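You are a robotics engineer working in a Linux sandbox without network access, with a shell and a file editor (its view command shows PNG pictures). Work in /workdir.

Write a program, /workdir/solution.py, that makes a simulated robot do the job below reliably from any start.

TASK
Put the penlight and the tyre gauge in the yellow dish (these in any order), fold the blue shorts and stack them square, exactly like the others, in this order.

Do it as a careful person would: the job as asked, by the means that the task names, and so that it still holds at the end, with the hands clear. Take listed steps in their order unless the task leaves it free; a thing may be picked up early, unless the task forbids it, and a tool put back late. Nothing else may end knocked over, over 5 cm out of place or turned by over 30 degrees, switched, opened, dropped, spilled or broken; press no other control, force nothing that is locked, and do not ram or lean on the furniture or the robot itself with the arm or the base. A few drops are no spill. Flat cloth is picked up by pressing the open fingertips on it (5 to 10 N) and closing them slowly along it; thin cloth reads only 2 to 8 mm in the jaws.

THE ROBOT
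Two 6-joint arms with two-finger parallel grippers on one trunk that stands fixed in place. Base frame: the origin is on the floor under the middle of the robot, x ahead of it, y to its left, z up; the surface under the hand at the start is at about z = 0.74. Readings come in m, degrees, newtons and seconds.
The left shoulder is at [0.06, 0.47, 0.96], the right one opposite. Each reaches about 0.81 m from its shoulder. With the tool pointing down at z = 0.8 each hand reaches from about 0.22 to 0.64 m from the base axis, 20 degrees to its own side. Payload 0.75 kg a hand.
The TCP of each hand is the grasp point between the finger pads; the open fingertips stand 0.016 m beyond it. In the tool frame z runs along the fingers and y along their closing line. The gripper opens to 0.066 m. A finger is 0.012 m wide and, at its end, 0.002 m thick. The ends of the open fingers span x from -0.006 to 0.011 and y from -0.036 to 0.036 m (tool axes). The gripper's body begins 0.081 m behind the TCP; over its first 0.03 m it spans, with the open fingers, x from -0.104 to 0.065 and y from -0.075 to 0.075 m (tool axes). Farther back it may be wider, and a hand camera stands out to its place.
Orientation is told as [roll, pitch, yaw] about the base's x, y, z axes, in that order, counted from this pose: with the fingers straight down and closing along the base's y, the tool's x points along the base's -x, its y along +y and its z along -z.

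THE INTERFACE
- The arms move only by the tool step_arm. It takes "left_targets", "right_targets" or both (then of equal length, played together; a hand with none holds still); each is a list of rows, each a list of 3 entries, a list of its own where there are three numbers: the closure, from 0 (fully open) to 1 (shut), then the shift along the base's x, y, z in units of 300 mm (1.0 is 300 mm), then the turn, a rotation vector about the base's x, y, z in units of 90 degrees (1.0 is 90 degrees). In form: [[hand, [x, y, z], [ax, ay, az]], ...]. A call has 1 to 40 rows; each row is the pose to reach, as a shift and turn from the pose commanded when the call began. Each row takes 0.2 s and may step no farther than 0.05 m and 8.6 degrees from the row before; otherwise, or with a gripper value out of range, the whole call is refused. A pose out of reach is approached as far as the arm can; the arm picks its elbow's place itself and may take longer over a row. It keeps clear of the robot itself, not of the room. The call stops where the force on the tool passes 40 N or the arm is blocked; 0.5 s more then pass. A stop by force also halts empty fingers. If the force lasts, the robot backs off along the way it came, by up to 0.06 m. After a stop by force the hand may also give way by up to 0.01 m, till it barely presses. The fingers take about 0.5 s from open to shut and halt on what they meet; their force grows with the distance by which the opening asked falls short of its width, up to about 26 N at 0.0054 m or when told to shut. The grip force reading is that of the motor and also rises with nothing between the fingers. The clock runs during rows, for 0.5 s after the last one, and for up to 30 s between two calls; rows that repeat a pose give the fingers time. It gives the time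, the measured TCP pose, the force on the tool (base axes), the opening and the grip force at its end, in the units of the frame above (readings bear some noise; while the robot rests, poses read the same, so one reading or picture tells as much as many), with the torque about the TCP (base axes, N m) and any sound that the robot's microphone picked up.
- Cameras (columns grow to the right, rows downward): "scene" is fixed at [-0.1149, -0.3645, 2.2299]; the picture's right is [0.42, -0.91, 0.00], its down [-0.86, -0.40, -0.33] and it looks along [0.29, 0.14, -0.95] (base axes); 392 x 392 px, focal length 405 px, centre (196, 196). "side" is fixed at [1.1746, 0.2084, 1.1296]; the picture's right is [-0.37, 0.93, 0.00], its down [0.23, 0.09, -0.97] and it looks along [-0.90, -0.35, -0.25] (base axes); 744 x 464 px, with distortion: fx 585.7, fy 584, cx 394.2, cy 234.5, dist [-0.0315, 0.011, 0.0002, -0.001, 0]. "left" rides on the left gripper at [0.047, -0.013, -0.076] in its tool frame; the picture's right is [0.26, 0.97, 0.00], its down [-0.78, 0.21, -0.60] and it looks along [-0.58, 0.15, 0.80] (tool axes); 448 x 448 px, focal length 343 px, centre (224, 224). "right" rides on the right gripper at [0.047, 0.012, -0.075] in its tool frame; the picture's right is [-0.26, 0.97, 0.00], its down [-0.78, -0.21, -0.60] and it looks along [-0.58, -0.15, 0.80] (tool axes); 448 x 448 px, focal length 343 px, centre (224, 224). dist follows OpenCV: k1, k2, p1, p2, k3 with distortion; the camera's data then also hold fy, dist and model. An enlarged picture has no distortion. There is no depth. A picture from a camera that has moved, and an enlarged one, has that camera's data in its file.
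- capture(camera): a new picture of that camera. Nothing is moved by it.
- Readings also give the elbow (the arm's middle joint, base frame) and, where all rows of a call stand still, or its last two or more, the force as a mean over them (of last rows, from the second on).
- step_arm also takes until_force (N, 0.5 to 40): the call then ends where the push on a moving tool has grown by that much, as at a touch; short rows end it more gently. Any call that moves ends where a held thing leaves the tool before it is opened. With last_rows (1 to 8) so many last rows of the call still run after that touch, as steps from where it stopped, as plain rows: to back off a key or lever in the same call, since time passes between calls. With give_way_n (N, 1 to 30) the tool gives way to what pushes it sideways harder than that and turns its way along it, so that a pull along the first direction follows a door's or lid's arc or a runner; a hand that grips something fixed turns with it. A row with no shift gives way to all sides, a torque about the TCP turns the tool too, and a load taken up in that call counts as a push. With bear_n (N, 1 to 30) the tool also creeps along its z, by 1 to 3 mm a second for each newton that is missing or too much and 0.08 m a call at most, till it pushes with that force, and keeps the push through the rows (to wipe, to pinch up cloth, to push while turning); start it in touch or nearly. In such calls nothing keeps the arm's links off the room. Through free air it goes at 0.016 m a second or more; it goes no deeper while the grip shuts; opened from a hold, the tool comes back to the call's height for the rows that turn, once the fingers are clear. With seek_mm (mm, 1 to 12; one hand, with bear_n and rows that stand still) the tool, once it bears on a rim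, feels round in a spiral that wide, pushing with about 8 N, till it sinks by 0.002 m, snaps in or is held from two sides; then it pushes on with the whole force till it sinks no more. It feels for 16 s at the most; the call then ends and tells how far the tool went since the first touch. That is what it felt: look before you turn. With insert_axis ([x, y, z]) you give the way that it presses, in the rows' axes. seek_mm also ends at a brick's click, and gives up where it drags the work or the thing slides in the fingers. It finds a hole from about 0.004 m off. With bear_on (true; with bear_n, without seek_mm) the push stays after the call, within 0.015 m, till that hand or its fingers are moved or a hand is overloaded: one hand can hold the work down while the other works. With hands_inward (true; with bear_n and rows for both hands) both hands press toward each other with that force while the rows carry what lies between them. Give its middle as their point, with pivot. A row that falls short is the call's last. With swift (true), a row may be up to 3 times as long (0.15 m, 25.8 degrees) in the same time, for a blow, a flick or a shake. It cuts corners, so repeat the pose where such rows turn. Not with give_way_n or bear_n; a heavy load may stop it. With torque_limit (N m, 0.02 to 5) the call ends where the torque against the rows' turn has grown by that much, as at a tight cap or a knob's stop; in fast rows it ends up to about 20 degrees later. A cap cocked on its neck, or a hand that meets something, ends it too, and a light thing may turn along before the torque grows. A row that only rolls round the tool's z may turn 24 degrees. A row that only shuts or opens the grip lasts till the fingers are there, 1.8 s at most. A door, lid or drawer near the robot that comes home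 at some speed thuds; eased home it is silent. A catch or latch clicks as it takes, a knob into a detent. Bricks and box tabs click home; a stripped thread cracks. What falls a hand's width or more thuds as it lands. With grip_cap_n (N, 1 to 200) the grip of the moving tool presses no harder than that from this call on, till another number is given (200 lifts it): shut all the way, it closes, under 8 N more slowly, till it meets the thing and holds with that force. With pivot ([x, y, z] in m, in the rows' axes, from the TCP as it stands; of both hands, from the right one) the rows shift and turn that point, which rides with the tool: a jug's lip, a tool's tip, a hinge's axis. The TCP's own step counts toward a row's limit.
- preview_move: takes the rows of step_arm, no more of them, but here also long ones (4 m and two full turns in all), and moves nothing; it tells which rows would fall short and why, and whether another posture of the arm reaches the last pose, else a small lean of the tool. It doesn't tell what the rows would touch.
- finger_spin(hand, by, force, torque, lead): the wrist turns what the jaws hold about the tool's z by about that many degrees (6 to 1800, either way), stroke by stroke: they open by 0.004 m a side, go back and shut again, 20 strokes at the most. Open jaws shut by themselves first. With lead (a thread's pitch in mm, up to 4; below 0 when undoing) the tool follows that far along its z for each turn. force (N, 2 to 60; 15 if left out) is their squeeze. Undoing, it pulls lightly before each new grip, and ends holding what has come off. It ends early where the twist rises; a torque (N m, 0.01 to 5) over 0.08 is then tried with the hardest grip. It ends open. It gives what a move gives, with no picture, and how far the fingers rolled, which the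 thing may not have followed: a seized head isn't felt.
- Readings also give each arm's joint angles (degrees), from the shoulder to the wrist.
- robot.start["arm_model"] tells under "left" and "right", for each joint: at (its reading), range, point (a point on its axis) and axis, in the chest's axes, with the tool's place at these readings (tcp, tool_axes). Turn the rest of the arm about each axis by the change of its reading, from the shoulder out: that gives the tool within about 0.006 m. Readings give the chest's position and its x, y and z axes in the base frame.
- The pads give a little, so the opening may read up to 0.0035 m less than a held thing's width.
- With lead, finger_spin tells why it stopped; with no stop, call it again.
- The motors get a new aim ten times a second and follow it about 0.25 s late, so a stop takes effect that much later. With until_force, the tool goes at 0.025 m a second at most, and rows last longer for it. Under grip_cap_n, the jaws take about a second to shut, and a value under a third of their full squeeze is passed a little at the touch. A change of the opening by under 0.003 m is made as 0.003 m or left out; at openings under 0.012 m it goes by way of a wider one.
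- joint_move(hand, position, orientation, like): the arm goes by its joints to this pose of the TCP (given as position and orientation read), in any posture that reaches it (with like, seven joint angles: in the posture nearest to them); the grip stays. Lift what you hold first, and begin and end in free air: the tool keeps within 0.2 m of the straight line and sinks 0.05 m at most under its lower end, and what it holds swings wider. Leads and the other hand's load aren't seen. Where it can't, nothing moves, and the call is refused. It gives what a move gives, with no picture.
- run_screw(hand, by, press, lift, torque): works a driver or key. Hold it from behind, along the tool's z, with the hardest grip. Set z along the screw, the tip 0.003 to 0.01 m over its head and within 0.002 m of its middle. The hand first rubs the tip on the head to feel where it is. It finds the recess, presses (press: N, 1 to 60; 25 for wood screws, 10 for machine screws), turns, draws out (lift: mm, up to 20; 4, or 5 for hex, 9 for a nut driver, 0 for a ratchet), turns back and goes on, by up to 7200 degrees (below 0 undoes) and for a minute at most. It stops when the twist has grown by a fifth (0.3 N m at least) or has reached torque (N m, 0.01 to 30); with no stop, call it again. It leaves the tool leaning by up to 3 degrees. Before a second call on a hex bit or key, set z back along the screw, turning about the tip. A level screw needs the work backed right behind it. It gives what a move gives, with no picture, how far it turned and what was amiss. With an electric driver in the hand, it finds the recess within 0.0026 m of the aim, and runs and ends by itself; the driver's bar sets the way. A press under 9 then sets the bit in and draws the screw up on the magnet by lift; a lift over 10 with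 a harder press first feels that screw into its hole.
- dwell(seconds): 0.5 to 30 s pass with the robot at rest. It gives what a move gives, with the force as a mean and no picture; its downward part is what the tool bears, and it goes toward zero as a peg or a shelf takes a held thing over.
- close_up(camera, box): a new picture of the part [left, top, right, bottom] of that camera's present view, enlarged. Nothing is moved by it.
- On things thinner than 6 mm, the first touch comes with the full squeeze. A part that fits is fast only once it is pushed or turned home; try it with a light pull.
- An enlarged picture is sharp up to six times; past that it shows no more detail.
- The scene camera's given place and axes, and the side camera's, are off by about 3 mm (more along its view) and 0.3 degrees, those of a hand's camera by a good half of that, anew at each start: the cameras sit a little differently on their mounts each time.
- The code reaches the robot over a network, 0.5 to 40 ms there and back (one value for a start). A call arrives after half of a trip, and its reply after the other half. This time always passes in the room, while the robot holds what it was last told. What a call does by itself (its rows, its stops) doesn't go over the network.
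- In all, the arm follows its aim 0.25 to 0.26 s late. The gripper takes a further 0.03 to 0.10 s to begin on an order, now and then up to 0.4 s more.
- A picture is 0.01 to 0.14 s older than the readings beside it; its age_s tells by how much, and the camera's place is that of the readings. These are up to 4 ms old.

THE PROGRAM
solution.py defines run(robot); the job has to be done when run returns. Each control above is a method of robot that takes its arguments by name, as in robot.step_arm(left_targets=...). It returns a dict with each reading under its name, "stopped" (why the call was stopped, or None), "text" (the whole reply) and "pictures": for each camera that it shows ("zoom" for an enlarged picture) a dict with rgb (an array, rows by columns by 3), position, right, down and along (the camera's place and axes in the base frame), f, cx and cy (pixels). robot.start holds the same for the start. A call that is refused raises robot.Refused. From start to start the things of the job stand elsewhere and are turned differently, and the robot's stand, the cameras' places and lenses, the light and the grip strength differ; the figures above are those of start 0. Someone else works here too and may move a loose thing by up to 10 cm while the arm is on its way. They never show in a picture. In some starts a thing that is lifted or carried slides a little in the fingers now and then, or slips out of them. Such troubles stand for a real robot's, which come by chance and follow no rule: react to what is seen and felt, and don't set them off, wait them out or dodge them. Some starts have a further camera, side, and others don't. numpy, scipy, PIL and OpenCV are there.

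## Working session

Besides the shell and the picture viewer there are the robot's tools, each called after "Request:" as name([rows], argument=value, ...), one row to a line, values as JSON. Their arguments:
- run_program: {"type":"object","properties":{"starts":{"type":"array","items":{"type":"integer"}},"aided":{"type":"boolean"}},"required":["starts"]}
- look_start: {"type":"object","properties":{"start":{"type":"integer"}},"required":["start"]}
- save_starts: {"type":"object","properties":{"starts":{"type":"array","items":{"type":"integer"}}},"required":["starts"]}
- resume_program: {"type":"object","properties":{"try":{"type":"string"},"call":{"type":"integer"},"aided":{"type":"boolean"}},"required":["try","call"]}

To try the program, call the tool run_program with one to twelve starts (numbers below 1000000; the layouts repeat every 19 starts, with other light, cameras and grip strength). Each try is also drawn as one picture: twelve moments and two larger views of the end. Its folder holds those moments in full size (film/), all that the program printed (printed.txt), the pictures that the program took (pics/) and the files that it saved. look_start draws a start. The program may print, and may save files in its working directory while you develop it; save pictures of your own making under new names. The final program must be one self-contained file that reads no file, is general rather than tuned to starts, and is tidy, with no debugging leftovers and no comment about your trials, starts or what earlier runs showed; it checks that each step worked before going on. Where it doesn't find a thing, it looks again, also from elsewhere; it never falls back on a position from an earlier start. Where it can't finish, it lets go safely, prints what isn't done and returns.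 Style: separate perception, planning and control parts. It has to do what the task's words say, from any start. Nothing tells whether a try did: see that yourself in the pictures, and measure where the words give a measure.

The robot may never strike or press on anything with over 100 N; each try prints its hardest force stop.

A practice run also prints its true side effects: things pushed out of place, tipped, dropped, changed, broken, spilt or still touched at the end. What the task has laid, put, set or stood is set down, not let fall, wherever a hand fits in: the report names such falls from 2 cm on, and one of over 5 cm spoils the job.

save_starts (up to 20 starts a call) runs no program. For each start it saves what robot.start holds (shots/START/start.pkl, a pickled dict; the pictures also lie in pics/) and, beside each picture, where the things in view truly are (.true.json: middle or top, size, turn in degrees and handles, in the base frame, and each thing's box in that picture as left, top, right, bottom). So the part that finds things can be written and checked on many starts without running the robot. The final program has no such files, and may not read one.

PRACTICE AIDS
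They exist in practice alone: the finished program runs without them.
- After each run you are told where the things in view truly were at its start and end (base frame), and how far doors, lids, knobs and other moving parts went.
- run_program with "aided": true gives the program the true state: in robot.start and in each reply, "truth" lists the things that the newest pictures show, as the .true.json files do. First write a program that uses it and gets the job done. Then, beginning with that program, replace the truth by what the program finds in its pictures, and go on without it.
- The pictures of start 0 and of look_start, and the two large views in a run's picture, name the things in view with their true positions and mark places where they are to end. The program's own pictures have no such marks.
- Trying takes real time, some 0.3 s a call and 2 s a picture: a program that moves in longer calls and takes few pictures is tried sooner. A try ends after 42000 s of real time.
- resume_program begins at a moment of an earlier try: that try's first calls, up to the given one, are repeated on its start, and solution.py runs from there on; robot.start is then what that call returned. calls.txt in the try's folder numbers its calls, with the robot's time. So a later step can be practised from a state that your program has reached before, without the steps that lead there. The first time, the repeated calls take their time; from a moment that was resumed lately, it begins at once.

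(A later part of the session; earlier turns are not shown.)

```bash
cd /workdir; cat src/c_control.py src/e_job.py
```

```text
# ----------------------------------------------------------------------------
# Control
# ----------------------------------------------------------------------------

ROW_STEP, ROW_TURN = 0.048, 8.0
SHUT = 1.0
EMPTY = 0.0006
PARKING = {hand: Goal(SHOULDER[hand] + (0.05, 0.26 * SIDE[hand], 0.04), tool_axes(45.0 * SIDE[hand])) for hand in HANDS}


def closure_for(opening):
    return float(np.clip(1 - opening / FULL_OPENING, 0, 1))


def stiffness(hand, point):
    """Newtons for each metre that the hand is told to go beyond what it touches."""
    return np.interp(distance(point, SHOULDER[hand]), [0.35, 0.5, 0.7], [1800, 1200, 550])


class Arms:
    """Moves the arms through absolute poses and keeps track of what they were told."""

    def __init__(self, robot):
        self.robot = robot
        self.readings = robot.start if "left_position" in robot.start else robot.dwell(seconds=0.5)
        self.aim = {hand: Goal(self.position(hand), self.axes(hand), closure_for(self.opening(hand))) for hand in HANDS}
        self.parked_error = {}

    def position(self, hand):
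        return np.array(self.readings[hand + "_position"])

    def axes(self, hand):
        return Rotation.from_euler("xyz", self.readings[hand + "_orientation"], degrees=True).as_matrix() @ DOWN

    def force(self, hand):
        return np.array(self.readings[hand + "_contact_force"])

    def torque(self, hand):
        return np.array(self.readings[hand + "_wrist_torque"])

    def opening(self, hand):
        return self.readings[hand + "_opening"]

    def grip_force(self, hand):
        return self.readings[hand + "_grip_force"]

    def error(self, hand):
        return self.position(hand) - self.aim[hand].position

    def move(self, *waypoints, step=ROW_STEP, hold=0, **options):
        """Goes through waypoints, each a Goal per hand. Tells whether the last was reached."""
        hands = [hand for hand in HANDS if any(hand in waypoint for waypoint in waypoints)]
        rows = [{hand: self.aim[hand] for hand in hands}]
        for waypoint in waypoints:
            rows += self._rows_between(rows[-1], waypoint, step)
        rows = rows[1:] + rows[-1:] * hold
        return all(self._play(rows[first:first + 40], options) for first in range(0, len(rows), 40))

    @staticmethod
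    def _rows_between(start, waypoint, step):
        end = {hand: Goal(*(old if new is None else new for old, new in zip(goal, waypoint.get(hand, Goal()))))
               for hand, goal in start.items()}
        count = int(np.ceil(max(max(np.linalg.norm(end[hand].position - goal.position) / step,
                                    angle_between(end[hand].axes, goal.axes) / ROW_TURN, 1) for hand, goal in start.items())))
        return [{hand: blend(goal, end[hand], share)._replace(closure=goal.closure + share * (end[hand].closure - goal.closure))
                 for hand, goal in start.items()} for share in np.arange(1, count + 1) / count]

    def _play(self, rows, options):
        targets = {}
        for hand in rows[0]:
            origin = self.aim[hand]
            targets[hand + "_targets"] = [
                [float(np.clip(row[hand].closure, 0, 1)), ((row[hand].position - origin.position) / 0.3).tolist(),
                 (Rotation.from_matrix(row[hand].axes @ origin.axes.T).as_rotvec() / (np.pi / 2)).tolist()]
                for row in rows]
        self.readings = self.robot.step_arm(**targets, **options)
        shortfall = re.search(r"\(row (\d+):[^)]*short by ([\d.]+) m", self.readings["text"])
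        reached = not self.readings["stopped"] and "out of reach" not in self.readings["text"]
        for hand, goal in rows[-1].items():
            if reached:
                self.aim[hand] = goal
            elif shortfall and not self.readings["stopped"] and float(shortfall[2]) < 0.012:
                self.aim[hand] = rows[int(shortfall[1]) - 1][hand]
            else:
                self.aim[hand] = Goal(self.position(hand), self.axes(hand), goal.closure)
        return reached

    def orient(self, positions, options):
        """Picks orientations for some hands that keep them clear of each other and of a hand that holds still."""
        still = {hand: self.aim[hand] for hand in HANDS if hand not in options}
        return choose_orientations({**positions, **{hand: aim.position for hand, aim in still.items()}},
                                   {**options, **{hand: (aim.axes[None], np.zeros(1)) for hand, aim in still.items()}})

    def carry(self, *places, **options):
        """Goes through places, each a (position, yaw[, lean]) per hand, leaning the tool as the reach demands."""
        waypoints = []
        for place in places:
            before = waypoints[-1] if waypoints else self.aim
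            positions = {hand: np.array(wish[0], float) for hand, wish in place.items()}
            axes = self.orient(positions, {
                hand: carry_options(hand, positions[hand], *wish[1:], before=before[hand]) for hand, wish in place.items()})
            waypoints.append({hand: Goal(positions[hand], axes[hand]) for hand in place})
        return self.move(*waypoints, **options)

    def travel(self, goals):
        """Takes hands to poses by way of free air."""
        if all(distance(self.aim[hand].position, goal.position) < 0.07
               and angle_between(self.aim[hand].axes, goal.axes) < 60 for hand, goal in goals.items()):
            return self.move(goals)
        return self.move(*free_ways(self.aim, goals))

    def shift(self, offsets, closure=None, **options):
        return self.move({hand: Goal(self.aim[hand].position + offset, None, closure)
                          for hand, offset in offsets.items()}, **options)

    def settle(self, positions, tolerance=0.004):
        """Brings the hands to positions as they are read, against the joints' friction."""
        for _ in range(3):
            offsets = {hand: position - self.position(hand) for hand, position in positions.items()}
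            if max(map(np.linalg.norm, offsets.values())) < tolerance or not self.shift(offsets):
                break

    def set_closure(self, hands, *closures, **options):
        return self.move(*({hand: Goal(closure=closure) for hand in hands} for closure in closures), **options)

    def withdraw(self, hands, height=0.07):
        """Draws the hands back along their fingers."""
        return self.shift({hand: -height * self.aim[hand].axes[:, 2] + 0.02 * UP for hand in hands})

    def is_parked(self, hand):
        return distance(self.aim[hand].position, PARKING[hand].position) < 0.06

    def park(self, hands=HANDS):
        """Swings hands out of the scene camera's view of the table, unless they are shut on something."""
        goals = {hand: PARKING[hand] for hand in hands if self.aim[hand].closure < 0.95 and not self.is_parked(hand)}
        if goals and self.travel(goals):
            for hand in goals:
                self._allow_for_creep(hand)

    def _allow_for_creep(self, hand):
        """Bearing on something shifts the robot's own aim, which shows as a changed error at the parking place."""
        creep = self.error(hand) - self.parked_error.setdefault(hand, self.error(hand))
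        if np.linalg.norm(creep) > 0.01:
            self.aim[hand] = self.aim[hand]._replace(position=self.aim[hand].position + creep)


Pinch = namedtuple("Pinch", "point line opening freedom flips", defaults=((0.0, 180.0),))


class Hands:
    """Takes hold of things and of cloth, and lets them go."""

    PRESS = 11.0
    GRIP = 28.0

    def __init__(self, arms):
        self.arms = arms

    def hover(self, pinches, later_turn=0.0, height=0.04, setback=0.0):
        """Brings the fingers over the points, closing along the lines."""
        arms = self.arms
        axes = arms.orient({hand: pinch.point + FINGERTIP * UP for hand, pinch in pinches.items()}, {
            hand: pinch_options(hand, pinch.point, pinch.line, pinch.freedom, later_turn, flips=pinch.flips)
            for hand, pinch in pinches.items()})
        goals = {}
        for hand, pinch in pinches.items():
            position = pinch.point + height * UP + axes[hand] @ (setback, 0, -FINGERTIP)
            goals[hand] = Goal(position, axes[hand], closure_for(pinch.opening))
        return arms.travel(goals)

    def fingertips(self, hand):
        return self.arms.position(hand) + FINGERTIP * self.arms.axes(hand)[:, 2]

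    def holds(self):
        return {hand: self.fingertips(hand) for hand in HANDS}

    def tool_place(self, hand, point):
        """Where the tool stands when its fingertips are at a point."""
        return point - FINGERTIP * self.arms.axes(hand)[:, 2]

    def lower(self, hand, point, clear=0.035):
        """Takes the fingertips to a point from straight above, or until they touch; tells how far above it they end."""
        arms, place = self.arms, self.tool_place(hand, point)
        arms.settle({hand: place + clear * UP}, 0.003)
        arms.shift({hand: place - arms.position(hand) + 0.005 * UP}, step=0.012)
        for _ in range(8):
            offset = place - arms.position(hand)
            if offset[2] > -0.002 or arms.force(hand)[2] > 6 or not arms.shift({hand: np.clip(offset, -0.006, 0.006)}):
                break
        if arms.force(hand)[2] > 6:
            arms.shift({hand: 0.003 * UP})
        return arms.position(hand)[2] - place[2]

    def shut(self, hands):
        """Shuts the fingers, and once more from a little wider where the grip stays weak."""
        arms = self.arms
        for again in range(3):
            if again:
                arms.move({hand: Goal(closure=closure_for(arms.opening(hand) + 0.004)) for hand in hands})
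            if not arms.set_closure(hands, SHUT, grip_cap_n=self.GRIP):
                arms.set_closure(hands, SHUT)
            hands = [hand for hand in hands if arms.opening(hand) > EMPTY and arms.grip_force(hand) < 15]
            if not hands:
                break

    def let_go(self, hand, margin=0.008):
        """Opens just enough to free a thing and rises off it."""
        self.arms.set_closure([hand], closure_for(self.arms.opening(hand) + margin))
        self.arms.withdraw([hand])

    def press(self, points, force=PRESS, level=False):
        """Presses the fingertips on the cloth; if asked, so that both of them bear."""
        arms = self.arms
        aim = {hand: self.tool_place(hand, point) - arms.error(hand) * [0.7, 0.7, 0] - 0.7 * force / stiffness(hand, point) * UP
               for hand, point in points.items()}
        arms.move({hand: Goal(at(aim[hand], arms.aim[hand].position[2])) for hand in aim},
                  {hand: Goal(aim[hand] + 0.018 * UP) for hand in aim}, {hand: Goal(aim[hand]) for hand in aim}, step=0.02)
        self._bear(points, force)
        if level:
            for angle in (4.0, 2.0, 1.0):
                self._roll_level(points, angle)
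            self._bear(points, force)

    def _bear(self, points, force):
        arms = self.arms
        for _ in range(5):
            lacks = {hand: force - arms.force(hand)[2] for hand, point in points.items()
                     if arms.force(hand)[2] < force - 1.5 and self.fingertips(hand)[2] > point[2] - 0.018}
            gaps = {hand: max(self.fingertips(hand)[2] - points[hand][2], 0) * (lack > force - 3) for hand, lack in lacks.items()}
            if not lacks or not arms.shift({hand: -min(gaps[hand] + (lack + 1) / stiffness(hand, points[hand]), 0.015) * UP
                                            for hand, lack in lacks.items()}):
                break

    def _roll_level(self, points, angle):
        """Lifts the fingers, rolls them the way the wrist's torque shows, and presses again."""
        arms, goals, lifts = self.arms, {}, {}
        for hand, point in points.items():
            aim = arms.aim[hand]
            torque = arms.torque(hand) - FINGERTIP * np.cross(arms.axes(hand)[:, 2], arms.force(hand))
            position = aim.position + 0.6 * at(point - self.fingertips(hand), 0)
            rolled = rolled_about_tips(position, aim.axes, angle * np.sign(torque @ hinge_of(aim.axes)))
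            slack = min(posture(hand, rolled[0] + rise * UP, rolled[1]).slack for rise in (-0.01, 0.07))
            goals[hand] = Goal(*rolled) if slack > 0.5 else Goal(aim.position, aim.axes)
            lifts[hand] = (max(arms.error(hand)[2], 0) + 0.03) * UP
        raised = {hand: goal._replace(position=goal.position + lifts[hand]) for hand, goal in goals.items()}
        arms.move({hand: Goal(arms.aim[hand].position + lifts[hand]) for hand in goals}, raised, raised, goals, step=0.025)

    def pinch(self, points, least=EMPTY, deeper=None, lift=0.025, force=PRESS, level=True, tug=False):
        """Gathers cloth under the hovering fingers and lifts it; tells whether each hand holds at least this thickness.

        With a step for each hand that leads deeper into the cloth, a thin hold is put back and tried again there.
        """
        arms, points, thin = self.arms, dict(points), list(points)
        closures = {hand: arms.aim[hand].closure for hand in points}
        for again in range(4 if deeper else 1):
            if again:
                self.put_back({hand: points[hand] for hand in thin}, closures)
                points.update({hand: points[hand] + at(deeper[hand], 0) / again for hand in thin})
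            self.press({hand: points[hand] for hand in thin}, force + again, level and not again)
            self.shut(thin)
            arms.move({hand: Goal(arms.position(hand) + lift * UP) for hand in thin}, step=0.02)
            if tug and all(arms.opening(hand) > least for hand in points):
                self.tug()
            thin = [hand for hand in points if not least < arms.opening(hand) < 0.025]
            if not thin:
                break
        return not thin

    def tug(self):
        """Pulls the hands apart for a moment, which draws out layers that are barely caught."""
        before = {hand: Goal(self.arms.aim[hand].position) for hand in HANDS}
        self.stretch(self.span() + 0.04, 10.0)
        self.arms.move(before)
        self.tighten(HANDS)

    def put_back(self, points, closures):
        """Sets pinched cloth down where it was, and smooths it by opening the fingers on it."""
        self.press(points, 6.0)
        self.arms.move({hand: Goal(closure=closures[hand]) for hand in points})
        self.arms.move({hand: Goal(self.tool_place(hand, point) + 0.05 * UP) for hand, point in points.items()})

    def approach(self, hand, path, height, way=None):
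        """Brings the shut fingers over the start of a path, in a posture that can follow it."""
        axes = self.arms.orient({hand: path[0] + FINGERTIP * UP}, {hand: path_options(hand, path, way)})[hand]
        self.arms.travel({hand: Goal(path[0] + height * UP - FINGERTIP * axes[:, 2], axes, 0.9)})

    def drag(self, hand, path, force=6.0):
        """Presses the fingers on something flat and takes it along a path."""
        arms = self.arms
        self.approach(hand, path, 0.045)
        self.press({hand: path[0]}, force + 3)
        lead = arms.aim[hand].position - at(self.fingertips(hand) - path[0], 0) - path[0]
        arms.move(*({hand: Goal(point + lead)} for point in path[1:]), step=0.025, bear_n=force)
        arms.shift({hand: at(path[-1] - self.fingertips(hand), 0)}, bear_n=force)
        arms.withdraw([hand], 0.09)

    def push(self, hand, start, end, tips_first=True):
        """Moves the fingertips just above the table from one point to another, and tells where they got."""
        arms, way = self.arms, at(unit((end - start)[:2]), 0)
        self.approach(hand, [start, end], 0.08, way[:2] if tips_first else None)
        self.lower(hand, start, 0.06)
        arms.shift({hand: at(end - self.fingertips(hand) - 0.004 * way, 0)}, step=0.02)
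        for _ in range(3):
            offset = end - self.fingertips(hand)
            if offset @ way < 0.002 or not arms.shift({hand: at(offset, max(offset[2], -0.004))}):
                break
        reached = self.fingertips(hand)
        arms.shift({hand: -0.035 * way + 0.01 * UP})
        arms.withdraw([hand], 0.09)
        return reached

    def slide(self, hand, offset, turn):
        """Moves what is gripped over the table, leaning along the fingers' faces as the reach demands."""
        arms = self.arms
        point, line = self.fingertips(hand) + offset, heading(arms.aim[hand].axes[:, 1]) + turn
        axes, cost = pinch_options(hand, point, line, 0, tilt=tilt_of(arms.aim[hand].axes))
        cost = cost + 1000 * (axes[:, :, 1] @ arms.aim[hand].axes[:, 1] < 0)
        axes = arms.orient({hand: point}, {hand: (axes, cost)})[hand]
        arms.move({hand: Goal(point - FINGERTIP * axes[:, 2] - arms.error(hand), axes)}, step=0.025)

    def holds_cloth(self, hand):
        return self.arms.aim[hand].closure > 0.94 and EMPTY < self.arms.opening(hand) < 0.025

    def holds_thing(self, hand):
        return 0.012 < self.arms.opening(hand) < 0.036

    def tighten(self, hands):
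        weak = [hand for hand in hands if self.holds_cloth(hand) and self.arms.grip_force(hand) < 15]
        if weak:
            self.arms.set_closure(weak, 0.95, SHUT)

    def span(self):
        return float(np.linalg.norm(self.arms.position("left") - self.arms.position("right")))

    def stretch(self, longest, pull=7.5):
        """Moves the hands apart until the cloth is taut, and gives the span."""
        arms = self.arms
        while self.span() < longest:
            apart = unit(arms.position("left") - arms.position("right"))
            if (arms.force("right") - arms.force("left")) @ apart / 2 > pull:
                arms.shift({hand: -0.004 * SIDE[hand] * apart for hand in HANDS})
                break
            if not arms.shift({hand: 0.012 * SIDE[hand] * apart for hand in HANDS}):
                break
        return self.span()

    def lay(self, places):
        """Takes what hangs from both hands to a first place, lets it settle and lays it through the others."""
        for _ in range(3):
            laid = self.arms.carry(places[0], hold=4) and self.arms.carry(*places[1:], step=0.035)
            if not all(map(self.holds_cloth, HANDS)):
                raise Setback("the shorts slip out of the fingers")
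            if laid:
                return
        raise Setback("the arms do not get through the laying")

    def release(self, hands, opening=0.045):
        self.arms.set_closure(hands, closure_for(opening))
        self.arms.withdraw(hands, 0.06)

    def leave_lying(self):
        """Lowers the hands that are shut to the table, and takes both hands away."""
        arms = self.arms
        shut = [hand for hand in HANDS if arms.aim[hand].closure > 0.94]
        if shut:
            arms.shift({hand: min(TABLE + 0.02 - self.fingertips(hand)[2], 0) * UP for hand in shut}, step=0.03)
            self.release(shut)
        arms.park()


# ----------------------------------------------------------------------------
# The job as a whole
# ----------------------------------------------------------------------------

class Job:
    """Does the steps in their order, and leaves the pile and the tray where they were."""

    FOLDING_TRIES = 10
    PATIENCE = 1700.0

    def __init__(self, robot):
        self.workplace = Workplace(robot)
        self.tidier = Tidier(self.workplace)
        self.spreader = Spreader(self.workplace)
        self.folder = Folder(self.workplace)
        self.tray_home = self.workplace.look_at_tray().frame
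        self.pile_home = self.workplace.look_at_pile()
        self.pile_fetched = False
        self.stacked = False

    def steps(self):
        return [
            ("the penlight is not in the dish", lambda: self.tidier.put_in_dish("penlight", "tyre gauge")),
            ("the tyre gauge is not in the dish", lambda: self.tidier.put_in_dish("tyre gauge", "penlight")),
            ("the shorts are not folded and stacked", self.fold_and_stack),
            ("the pile is not back in its place", self.return_pile),
            ("the tray is not back in its place", self.return_tray),
            ("the dish does not hold both things at the end", self.check_dish),
        ]

    def attempt(self, step):
        """Does a step, and gives the reason if it fails."""
        try:
            step()
        except (Setback, self.workplace.arms.robot.Refused) as failure:
            return str(failure)
        except (ValueError, IndexError):
            return "a picture does not show what it should"
        return None

    def fold_and_stack(self):
        workplace = self.workplace
        self.tidier.slide_tray(tray_aside(workplace.table, workplace.look_at_tray()))
        dish = workplace.look_for("dish")
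        aside, stacking = pile_aside(workplace.table, workplace.look_at_pile(), dish), stacking_place(workplace.table, dish)
        self.tidier.slide_pile(aside, 0.03)
        for tries_left in reversed(range(self.FOLDING_TRIES)):
            reason = self.attempt(self.fold) or self.attempt(lambda: self.stack(stacking))
            if reason is None:
                return
            last = not tries_left or self.out_of_patience()
            if self.pile_fetched and not (last and self.stacked):
                self.make_room(aside)
            if last:
                self.spreader.put_down()
                raise Setback(reason)

    def fold(self):
        self.spreader.take_waistband()
        self.folder.halve(self.folder.lay_flat())
        self.folder.fold_across()

    def stack(self, stacking):
        """Brings the pile to where both hands reach over it, and lays the folded shorts on it till they lie square."""
        folder = self.folder
        pack, hold = folder.set_aside(stacking)
        for _ in range(3):
            self.pile_fetched = True
            self.workplace.look_at_pile()
            self.tidier.slide_pile(stacking, 0.02)
            holds = folder.lay_on_pile(pack, hold)
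            self.stacked = True
            if folder.lies_square():
                return
            if self.out_of_patience():
                break
            folder.take_back(holds)
            self.stacked = False
            pack, hold = folder.set_aside(stacking)
        raise Setback("the shorts do not lie square on the pile")

    def out_of_patience(self):
        return self.workplace.arms.readings["clock"] > self.PATIENCE

    def make_room(self, aside):
        """Parts the shorts from the pile, and moves the pile out of their way again."""
        if self.workplace.waist_corner is None:
            self.spreader.take_off_pile()
        else:
            self.workplace.hands.leave_lying()
        self.stacked = False
        self.workplace.look_at_pile()
        self.tidier.slide_pile(aside, 0.03)
        self.pile_fetched = False

    def return_pile(self):
        self.workplace.look_at_pile()
        if self.stacked:
            self.tidier.push_stack(self.pile_home)
        else:
            self.tidier.slide_pile(self.pile_home, 0.025)

    def return_tray(self):
        if not self.stacked and not touches(self.workplace.tray, self.workplace.find_shorts(), 0.0):
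            raise Setback("the shorts lie in its way")
        self.tidier.slide_tray(self.tray_home)

    def check_dish(self):
        self.tidier.put_in_dish("penlight", "tyre gauge")
        self.tidier.put_in_dish("tyre gauge", "penlight")

    def clear_hands(self):
        """Sets down whatever is still held, and takes the hands away."""
        arms, hands = self.workplace.arms, self.workplace.hands
        for hand in HANDS:
            if arms.aim[hand].closure > 0.94:
                if arms.opening(hand) > EMPTY:
                    point = hands.fingertips(hand)
                    arms.shift({hand: (self.workplace.ground(point) + 0.02 - point[2]) * UP}, step=0.03)
                hands.let_go(hand, 0.02)
        arms.park()


def run(robot):
    try:
        job = Job(robot)
    except (Setback, robot.Refused) as failure:
        print(f"Nothing is done: {failure}.")
        return
    for shortcoming, step in job.steps():
        reason = job.attempt(step)
        job.attempt(job.clear_hands)
        if reason:
            print(f"Not done: {shortcoming} ({reason}).")
```

```bash
cd /workdir; cat src/a_plans.py src/b_qcloth.py
```

```text
# ----------------------------------------------------------------------------
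# Planning: places for the rigid things
# ----------------------------------------------------------------------------

def touches(box, point, margin):
    return bool((np.abs(box.frame.local(point)) < np.array([box.length, box.width]) / 2 + margin).all())


def lies_in(thing, dish):
    ends = thing.frame.world([(-thing.length / 2, 0), (thing.length / 2, 0)])
    return all(touches(dish, end, -0.005) for end in ends)


def picking_hand(thing):
    return "right" if distance(thing.frame.origin, SHOULDER["right"]) < 0.595 else "left"


def relay_place(table, tray, neighbour):
    """A free place near the table's edge that both hands reach."""
    places = [np.array([max(table.near + x, 0.275), y]) for x in (0.09, 0.12) for y in np.arange(-0.1, 0.06, 0.02)]

    def cost(place):
        crowding = 0.3 * (touches(tray, place, 0.06) + touches(neighbour, place, 0.06))
        return max(distance(place, SHOULDER["left"]), distance(place, SHOULDER["right"]) + 0.02) + crowding

    return Frame(min(places, key=cost), 90.0)


def raking(point):
    """The path that rakes a thing out from under the robot's platform."""
    return at(point - (0.03, 0), TABLE + 0.006), at((0.265, point[1]), TABLE + 0.006)


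def way_past(tray, start, end):
    """Points on the straight way between two others, drawn towards the robot where the tray stands in it."""
    points = [(start + share * (end - start))[:2] for share in SHARES]
    for point in points:
        while touches(tray, point, 0.05) and point[0] > 0.25:
            point[0] -= 0.01
    return points


def tray_aside(table, tray):
    """The nearest place for the tray that leaves room for the shorts and keeps them in the left hand's reach."""
    rim = Frame(np.zeros(2), tray.frame.angle).world(along_outline(rectangle(tray.length, tray.width), 0.02))
    steps = np.stack(np.meshgrid(np.arange(0, 0.36, 0.01), np.arange(0, 0.36, 0.01)), -1).reshape(-1, 2)
    places = tray.frame.origin + steps
    x, y = np.moveaxis(places[:, None] + rim, -1, 0)
    in_the_way = np.maximum(0.29 - y, np.minimum(0.43 - y, table.front + 0.33 - x)).max(axis=1)
    off_table = y.max(axis=1) - (table.left - 0.01)
    too_far = np.linalg.norm(places - SHOULDER["left"][:2], axis=1) - 0.725
    cost = np.linalg.norm(steps, axis=1) + np.clip([5 * in_the_way, 20 * off_table, 20 * too_far], 0, None).sum(axis=0)
    return Frame(places[np.argmin(cost)], tray.frame.angle)


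def tray_hold(tray, goal):
    """The place on a wall, and the heading across it, by which the tray slides to a goal with the least turning."""
    holds = [((-tray.length / 2, y), 0.0) for y in np.arange(-0.07, 0.071, 0.02)]
    holds += [((x, tray.width / 2), 90.0) for x in np.arange(-0.1, 0.101, 0.02)]
    across = left_of(unit(tray.frame.local(goal.origin)))

    def cost(hold):
        reach = max(distance(frame.world(hold[0]), SHOULDER["left"]) for frame in (tray.frame, goal))
        return abs(across @ hold[0]) + 0.2 * max(reach - 0.58, 0) + 5 * max(reach - 0.66, 0)

    return min(holds, key=cost)


def place_in_dish(dish, neighbour):
    """Where a thing goes in the dish's frame: beside its neighbour, if that lies there."""
    side = np.sign(dish.frame.local(neighbour.frame.origin)[1]) if lies_in(neighbour, dish) else 1.0
    return np.array([0.0, -0.017 * side])


# ----------------------------------------------------------------------------
# Planning: the cloth's way
# ----------------------------------------------------------------------------

FAR_REACH = 0.71
# How far to the left the shorts' centre line lies while they are spread out.
FOLDING_LINE = 0.085


def leftmost_reach(x, reach=FAR_REACH):
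    """How far to the left the right hand gets at this distance ahead."""
    return SHOULDER["right"][1] + np.sqrt(max(reach ** 2 - (x - SHOULDER["right"][0]) ** 2, 0))


def room_ahead(frame, half_span, reach):
    """How far ahead of a frame both hands get, side by side."""
    rooms = []
    for hand in HANDS:
        behind, aside = frame.local(SHOULDER[hand]) - (0, SIDE[hand] * half_span)
        rooms.append(behind + np.sqrt(max(reach ** 2 - aside ** 2, 0)))
    return min(rooms)


def reaching(hand, position, lean, twist=0.0):
    """A place for one hand, whose fingers lean the way the arm points."""
    return {hand: (position, bearing(hand, position) + twist, (lean, bearing(hand, position)))}


def two_handed(frame, half_span, stations, yaws, ground=TABLE):
    """Places for both hands, side by side, at stations (ahead, height) of a frame."""
    return [{hand: (at(frame.world((ahead, SIDE[hand] * half_span)), ground + height), yaws[hand] + frame.angle)
             for hand in HANDS} for ahead, height in stations]


def likeliest_waist_end(tips, hold, shortest):
    """Of the corners on the table, one that stands out about a waistband's length from a hold, and that length."""
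    lengths = [np.linalg.norm(at(tip.point, TABLE + 0.01) - hold) for tip in tips]
    choices = [(tip.sharpness + tip.point[0] - 2 * abs(length - 0.31), tip, length) for tip, length in zip(tips, lengths)
               if shortest < length < 0.365 and tip.point[0] > hold[0] + 0.04 and tip.point[1] < hold[1] + 0.01]
    return max(choices, key=lambda choice: choice[0], default=(0.0, None, 0.0))[1:]


def nearest_waist_ends(tips):
    """The nearest two corners that lie side by side a waistband's width apart, one for each hand, or None."""
    pairs = [{"left": left, "right": right} for left, right in itertools.permutations(tips, 2)
             if 0.28 < distance(left.point, right.point) < 0.41 and left.point[1] - right.point[1] > 0.25]
    return min(pairs, key=lambda pair: sum(tip.point[0] - 0.3 * tip.sharpness for tip in pair.values()), default=None)


def drawing_out(edge):
    """Stations that drag the lower edge of the hanging shorts away from the robot, to this distance ahead."""
    start = max(edge - 0.08, 0.245)
    return [(start, LENGTH + 0.07), (start + 0.01, LENGTH - 0.01), (start + 0.12, LENGTH - 0.055), (edge + 0.275, 0.30)]


def outward_lay(hems, waist):
    """Stations that lay the shorts out between two distances ahead; what does not fit in between is laid in a pleat."""
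    pleat = [(waist - 0.22, 0.21)] if waist - hems < LENGTH - 0.045 else []
    return drawing_out(hems) + pleat + [(waist - 0.035, 0.055), (waist, 0.035)]


def cross_fold(widths):
    """How far from the waist the fold runs, and its slant, such that the legs' ends come out as wide as the pile's."""
    slant = np.clip(min((0.311 - width) / (2 * (along - 0.27)) for along, width in widths.items()), 0, 0.09)
    return 0.262 - 0.06 * slant, slant


def inward_lay(drop, start):
    """Stations that brush the long and then the short edge of hanging cloth over the ground, towards the robot."""
    touch = min(start - 0.115, 0.27)
    return [(start, drop + 0.07), (start - 0.015, drop + 0.015), (start - 0.09, drop - 0.03),
            (touch, 0.2), (touch - 0.085, 0.17), (0.04, 0.06), (0.0, 0.03)]


# An inward lay so short that little slides over the pile's far edge.
PILE_LAY = [(0.34, 0.33), (0.33, 0.265), (0.25, 0.245), (0.225, 0.195), (0.16, 0.168), (0.04, 0.06), (0.0, 0.03)]


# ----------------------------------------------------------------------------
# Planning: the pile's way
# ----------------------------------------------------------------------------

# The pile slides like a body of this radius of gyration when it is pressed on top, and when it is pushed by a side.
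DRAG_GYRATION, PUSH_GYRATION = 0.13, 0.11


def pile_offset(frame, goal):
    """How far the pile's outline is from where it should be."""
    return np.linalg.norm(frame.world(FOLDED) - goal.world(FOLDED), axis=1).max()


def lies_near(frame, goal, gap, turn):
    return distance(frame.world(PILE_MIDDLE), goal.world(PILE_MIDDLE)) < gap and abs(frame.angle - goal.angle) < turn


def pile_aside(table, pile, dish):
    """Where the pile leaves room for the shorts while they are spread out."""
    if pile.world(FOLDED)[:, 1].max() < FOLDING_LINE - 0.32:
        return pile
    behind_dish = dish.frame.origin[0] + dish.width / 2 + 0.035
    return Frame(np.array([max(pile.origin[0], behind_dish), max(FOLDING_LINE - 0.35, table.right + 0.30)]), 0.0)


def stacking_place(table, dish):
    """Where both hands reach over the pile, clear of the dish."""
    best, outline = np.array([max(table.near - 0.015, 0.26), -0.025, 12.0]), along_outline(FOLDED, 0.015)
    changes = sorted(np.ndindex(16, 5, 3), key=lambda change: np.dot(change, (1, 0.8, 1)))
    places = [Frame(np.array([x, y]), angle) for x, y, angle in best + np.array(changes) * (0.01, 0.01, 4)]
    return next((place for place in places if not any(touches(dish, point, 0.015) for point in place.world(outline))), places[0])


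def waiting_place(table, stacking, half_span):
    """Where the hands set the folded shorts down while the pile is fetched."""
    return Frame(np.array([max(table.near + 0.05, 0.265), stacking.origin[1] + 0.335 - half_span]), stacking.angle - 7)


def pile_motions(angle, holds, paths, dish, gyration):
    """While points of the pile follow paths: its last headings, how errors of heading grow, and how far it shoves the dish."""
    holds, paths = holds @ (1, 1j), paths @ (1, 1j)
    arms = holds - PILE_MIDDLE @ (1, 1j)
    angles, growth = [np.radians(angle) + np.zeros(len(holds))], 0.0
    for step in np.diff(paths).T:
        moment = step * np.conj(arms * np.exp(1j * angles[-1])) / (gyration ** 2 + np.abs(arms) ** 2)
        angles.append(angles[-1] + moment.imag)
        growth = growth - moment.real
    angles = np.stack(angles, axis=1)
    rim = dish.frame.world(along_outline(rectangle(dish.length, dish.width), 0.05)) @ (1, 1j)
    local = (rim - paths[..., None]) * np.exp(-1j * angles[..., None]) + holds[:, None, None]
    overlap = np.minimum(local.real + 0.02, 0.175 - np.abs(local.imag + 0.15)).max(axis=-1)
    return np.degrees(angles[:, -1]), np.exp(growth), overlap


def plan_drag(frame, goal, dish):
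    """The path for a fingertip on the pile that brings it closest to a goal, past the dish."""
    spots = [(x, y) for x in np.arange(0.035, 0.24, 0.025) for y in -np.arange(0.035, 0.26, 0.025) if x < 0.17 or y > -0.16]
    bends = [(0.5, 0.0)] + [(share, bulge) for share in (0.15, 0.5, 0.85) for bulge in (0.04, 0.08, 0.14)]
    holds = np.repeat(spots, len(bends), axis=0)
    shares, bulges = np.tile(bends, (len(spots), 1)).T[..., None]
    starts, ends = frame.world(holds), goal.world(holds)
    vias = starts + shares * (ends - starts) + bulges * (1, 0)
    paths = np.concatenate([np.linspace(starts, vias, 10, endpoint=False, axis=1), np.linspace(vias, ends, 11, axis=1)], axis=1)
    angles, growth, overlap = pile_motions(frame.angle, holds, paths, dish, DRAG_GYRATION)
    shove = (overlap.max(axis=1) - overlap[:, [0, -1]].max(axis=1).clip(0, 0.02)).clip(0)
    reach = np.linalg.norm(paths - SHOULDER["right"][:2], axis=-1).max(axis=1)
    cost = np.abs(angles - goal.angle) + 2 * growth + 30 * bulges[:, 0] + 1500 * shove
    cost += 30 * (reach - 0.58).clip(0) + 3000 * (reach - FAR_REACH).clip(0)
    best = np.argmin(cost)
    return [starts[best], vias[best], ends[best]]


# The rectangle that the folded shorts have to fill, in the pile's frame.
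STACK = Box(Frame(np.array([0.139, -0.154]), 0.0), 0.278, 0.314)


Push = namedtuple("Push", "hand side hold start way length")
# Places on the pile's sides, each with the heading that leads into the pile.
PUSH_SPOTS = ([(x, 0, -90) for x in np.arange(0.03, 0.24, 0.025)] + [(0, -y, 0) for y in np.arange(0.045, 0.23, 0.025)]
              + [(0.272, -y, 180) for y in (0.045, 0.095, 0.145)] + [(x, -0.29, 90) for x in (0.07, 0.1, 0.13, 0.16)])
PUSHES = np.array([(*spot, skew, length) for spot in PUSH_SPOTS for skew in (-15, 0, 15)
                   for length in (0.008, 0.018, 0.035, 0.06, 0.1, 0.15)])
PUSH_RUN_UP = 0.035
PUSH_HEIGHT = TABLE + 0.016


def wrist_reach(hand, points, headings):
    """How far from the shoulder the wrist has to be for pushes with the fingers pointing their way."""
    offsets = (points - SHOULDER[hand][:2]) @ (1, 1j)
    leans = headings + wrapped(np.angle(offsets, deg=True) - headings).clip(-65, 65)
    return np.abs(offsets - 0.135 * np.exp(1j * np.radians(leans)))


def turned(points, angles):
    products = points @ (1, 1j) * np.exp(1j * np.radians(angles))
    return np.stack([products.real, products.imag], axis=-1)


def pile_misses(origins, angles, goal):
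    """How badly poses of the pile miss a goal; what lies beyond it is hard to draw back."""
    offsets = origins + turned(PILE_MIDDLE, angles) - goal.world(PILE_MIDDLE)
    gaps = np.linalg.norm(offsets, axis=-1)
    return gaps + 3 * (gaps - 0.015).clip(0, 0.04) + offsets[..., 0].clip(0) + 0.002 * np.abs(angles - goal.angle)


def first_push(frame, goal, dish, barred, depth=8, breadth=80):
    """Searches for a series of pushes that takes the pile to a goal past the dish, and gives the first one's number or -1."""
    origins, angles, costs, firsts = frame.origin[None], np.array([frame.angle]), np.zeros(1), None
    ranking = [(pile_misses(*frame, goal) - 0.003, -1)]
    for _ in range(depth):
        states, moves = (grid.ravel() for grid in np.indices((len(angles), len(PUSHES))))
        holds, (sides, skews, lengths) = PUSHES[moves, :2], PUSHES[moves, 2:].T
        headings = angles[states] + sides + skews
        starts, ways = origins[states] + turned(holds, angles[states]), direction(headings).T
        run_ups, ends = starts - PUSH_RUN_UP * ways, starts + lengths[:, None] * ways
        reach = np.min([np.maximum(wrist_reach(hand, run_ups, headings), wrist_reach(hand, ends, headings)) for hand in HANDS], axis=0)
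        angles, _, overlap = pile_motions(angles[states], holds, np.linspace(starts, ends, 5, axis=1), dish, PUSH_GYRATION)
        origins, firsts = ends - turned(holds, angles), moves if firsts is None else firsts[states]
        misses = pile_misses(origins, angles, goal)
        costs = costs[states] + 0.003 + 0.03 * misses + 0.00005 * np.abs(skews) + 0.3 * (reach - 0.57).clip(0)
        costs += 3 * (overlap[:, 1:].max(axis=1) + 0.12 * lengths - overlap[:, 0].clip(0.016)).clip(0)
        blocked = (np.abs(dish.frame.local(run_ups)) < np.array([dish.length, dish.width]) / 2 + 0.025).all(axis=1)
        blocked |= (reach > 0.585) | (run_ups[:, 0] - 0.03 * ways[:, 0] < PLATFORM_EDGE + 0.06)
        blocked |= origins[:, 0] < min(frame.origin[0], 0.26) - 0.02
        costs += 10 * (blocked | np.isin(firsts, barred))
        order = np.argsort(costs + misses)
        ranking.append(((costs + misses)[order[0]], firsts[order[0]]))
        cells = np.rint(np.column_stack([origins[order] / 0.035, angles[order] / 10])) @ (1, 1e3, 1e6)
        kept = order[np.sort(np.unique(cells, return_index=True)[1])[:breadth]]
        origins, angles, costs, firsts = origins[kept], angles[kept], costs[kept], firsts[kept]
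    return min(ranking)[1]


def plan_push(frame, goal, dish):
    """The next push towards a goal that a hand can make, or None if there is none or no need of one."""
    if lies_near(frame, goal, 0.02, 11):
        return None
    barred = []
    for _ in range(25):
        barred.append(first_push(frame, goal, dish, barred))
        if barred[-1] < 0:
            break
        x, y, side, skew, length = PUSHES[barred[-1]]
        start, way = frame.world((x, y)), direction(frame.angle + side + skew)
        path = [at(start + step * way, PUSH_HEIGHT) for step in (-PUSH_RUN_UP, length)]
        costs = {hand: path_options(hand, path, way)[1].min(initial=np.inf) for hand in HANDS}
        hand = min(costs, key=costs.get)
        if np.isfinite(costs[hand]):
            return Push(hand, side, np.array([x, y]), start, way, length)
    return None


Tip = namedtuple("Tip", "point inward sharpness", defaults=(1.0,))


def inward_at(view, cloth, point, radius):
    return unit(view.points[cloth & view.within(point, radius)].mean(axis=0) - point)


def cloth_tips(view, cloth, bare, radius=0.022):
    """Corners of the cloth's silhouette that stand out over bare ground."""
    size = int(radius / view.cell)
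    disk = cv2.getStructuringElement(cv2.MORPH_ELLIPSE, (2 * size + 1,) * 2).astype(np.float32)
    cloth = view.grown(view.grown(cloth, -0.003), 0.003)
    share = cv2.filter2D((bare & ~cloth).astype(np.float32), -1, disk / disk.sum())
    share *= cloth & ~ndimage.binary_erosion(cloth)
    peaks = (share > 0.53) & (share < 0.8) & (share == ndimage.maximum_filter(share, 2 * size))
    return [Tip(point, inward_at(view, cloth, point, radius), sharpness)
            for point, sharpness in zip(view.points[peaks], share[peaks])]


def tip_near(view, point, radius=0.03):
    """The cloth's corner close to where it is expected, or None."""
    cloth = view.coloured("blue")
    tips = cloth_tips(view, cloth, view.seen, 0.016)
    tips = [tip for tip in tips if distance(tip.point, point) < radius]
    return max(tips, key=lambda tip: tip.sharpness - 4 * distance(tip.point, point), default=None)


def outermost_tip(tips, expected):
    """Of the corners close to a frame's origin, a sharp one that lies farthest back, or None."""
    def cost(tip):
        return expected.local(tip.point)[0] + 3 * max(distance(tip.point, expected.origin) - 0.045, 0) - 0.15 * tip.sharpness

    return min((tip for tip in tips if distance(tip.point, expected.origin) < 0.12), key=cost, default=None)


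def farthest_tip(view, cloth, way):
    """Where the cloth's silhouette reaches farthest in a direction, or None if there is none."""
    cloth = view.grown(largest_patch(view.grown(cloth, -0.003)), 0.003)
    point = max(view.points[cloth], key=lambda point: point @ way, default=None)
    return None if point is None else Tip(point, inward_at(view, cloth, point, 0.025))


def run_end(view, mask, start, way, longest):
    """How far a patch goes on from a point in it."""
    steps = np.arange(0, longest, view.cell)
    inside = view.sample(mask, start + steps[:, None] * way)
    return longest if inside.all() else steps[np.argmin(inside)]


def inner_hem_corners(view, cloth, guess):
    """The corners of the left and right leg beside the gap between them, or None."""
    brightness = view.channels[2]
    size = int(0.014 / view.cell) | 1
    cloth = cloth & (brightness > 0.68 * ndimage.grey_closing(brightness, (size, size)))
    cloth = view.grown(view.grown(cloth, -0.003), 0.003)
    local = guess.local(view.points)
    across = cv2.morphologyEx(cloth.astype(np.uint8), cv2.MORPH_CLOSE, np.ones((int(0.08 / view.cell) | 1, 1), np.uint8),
                              borderType=cv2.BORDER_CONSTANT, borderValue=0) > 0
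    gap = across & ~cloth & view.seen & (np.abs(local) < (0.14, 0.1)).all(axis=-1)
    labels, count = ndimage.label(ndimage.binary_dilation(gap))
    patches = [gap & (labels == label) for label in range(1, count + 1)]
    gap = max(patches, key=lambda patch: np.ptp(local[patch][:, 0]), default=None)
    if gap is None or np.ptp(local[gap][:, 0]) < 0.015:
        return None
    points = local[gap]
    end = points[:, 0].max()
    mouth = points[np.abs(points[:, 0] - max(end - 0.018, points[:, 0].min())) < 0.004]
    corners = []
    for side, edge in ((1, mouth[:, 1].max()), (-1, mouth[:, 1].min())):
        start = guess.world((mouth[0, 0], edge + side * 0.013))
        corners.append(guess.world((mouth[0, 0] + run_end(view, cloth, start, direction(guess.angle), 0.06), edge)))
    return np.array(corners)


def edge_point(view, mask, frame, start, angle, longest=0.3):
    """Where a patch ends on the way from a point of a frame along one of its headings."""
    start, way = frame.world(start), direction(frame.angle + angle)
    return start + way * run_end(view, mask, start, way, longest)


def fit_garment(view, mask, outline, angles, hidden=None):
    """Fits an outline to a patch of cloth, trying it at several headings."""
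    centre = view.points[mask].mean(axis=0)
    middle = along_outline(outline).mean(axis=0)
    return fit_outline(view, mask, outline, [Frame(Frame(centre, angle).world(-middle), angle) for angle in angles], hidden)


def measure_strip(view, cloth):
    """The frame of the halved shorts, from the waist end of their fold, and how well they match their outline."""
    frame, misfit = fit_garment(view, cloth, HALVED, (-90,))
    first, last = (edge_point(view, cloth, frame, (along, 0.12), -90) for along in (0.04, 0.23))
    frame = Frame(first, heading(last - first))
    waist = frame.local(edge_point(view, cloth, frame, (0.06, 0.09), 180))[0]
    return Frame(frame.world((waist, 0)), frame.angle), misfit


def strip_edge(view, cloth, strip, along, side):
    """How far from the strip's fold its outer edge (side 1) or its inner edge (side -1) lies."""
    return strip.local(edge_point(view, cloth, strip, (along, 0.13), 90 * side))[1]


def measure_pack(view, cloth, hidden, angle):
    """The tightest rectangle round the twice folded shorts, and how well they match their outline."""
    points, boxes = view.points[view.grown(view.grown(cloth, -0.004), 0.004)], []
    for frame in (Frame(np.zeros(2), angle + turn) for turn in np.arange(-7, 7.1, 0.5)):
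        local = frame.local(points)
        low, high = local.min(axis=0), local.max(axis=0)
        boxes.append(Box(Frame(frame.world((low + high) / 2), frame.angle), *(high - low)))
    return min(boxes, key=lambda box: box.length + box.width), fit_garment(view, cloth, FOLDED, (angle,), hidden)[1]


def measure_overhang(view, frame, box):
    """How far the pile and all that lies on it stand out of a box in its frame: behind and to the right, ahead and to the left."""
    cloth = view.grown(largest_patch(view.grown(view.coloured("blue"), -0.004)), 0.004)
    local = box.frame.local(frame.local(view.points[view.top_face(cloth, PILE_TOP - TABLE - 0.01)]))
    return np.array([-local.min(axis=0), local.max(axis=0)]) - (box.length / 2, box.width / 2)
```

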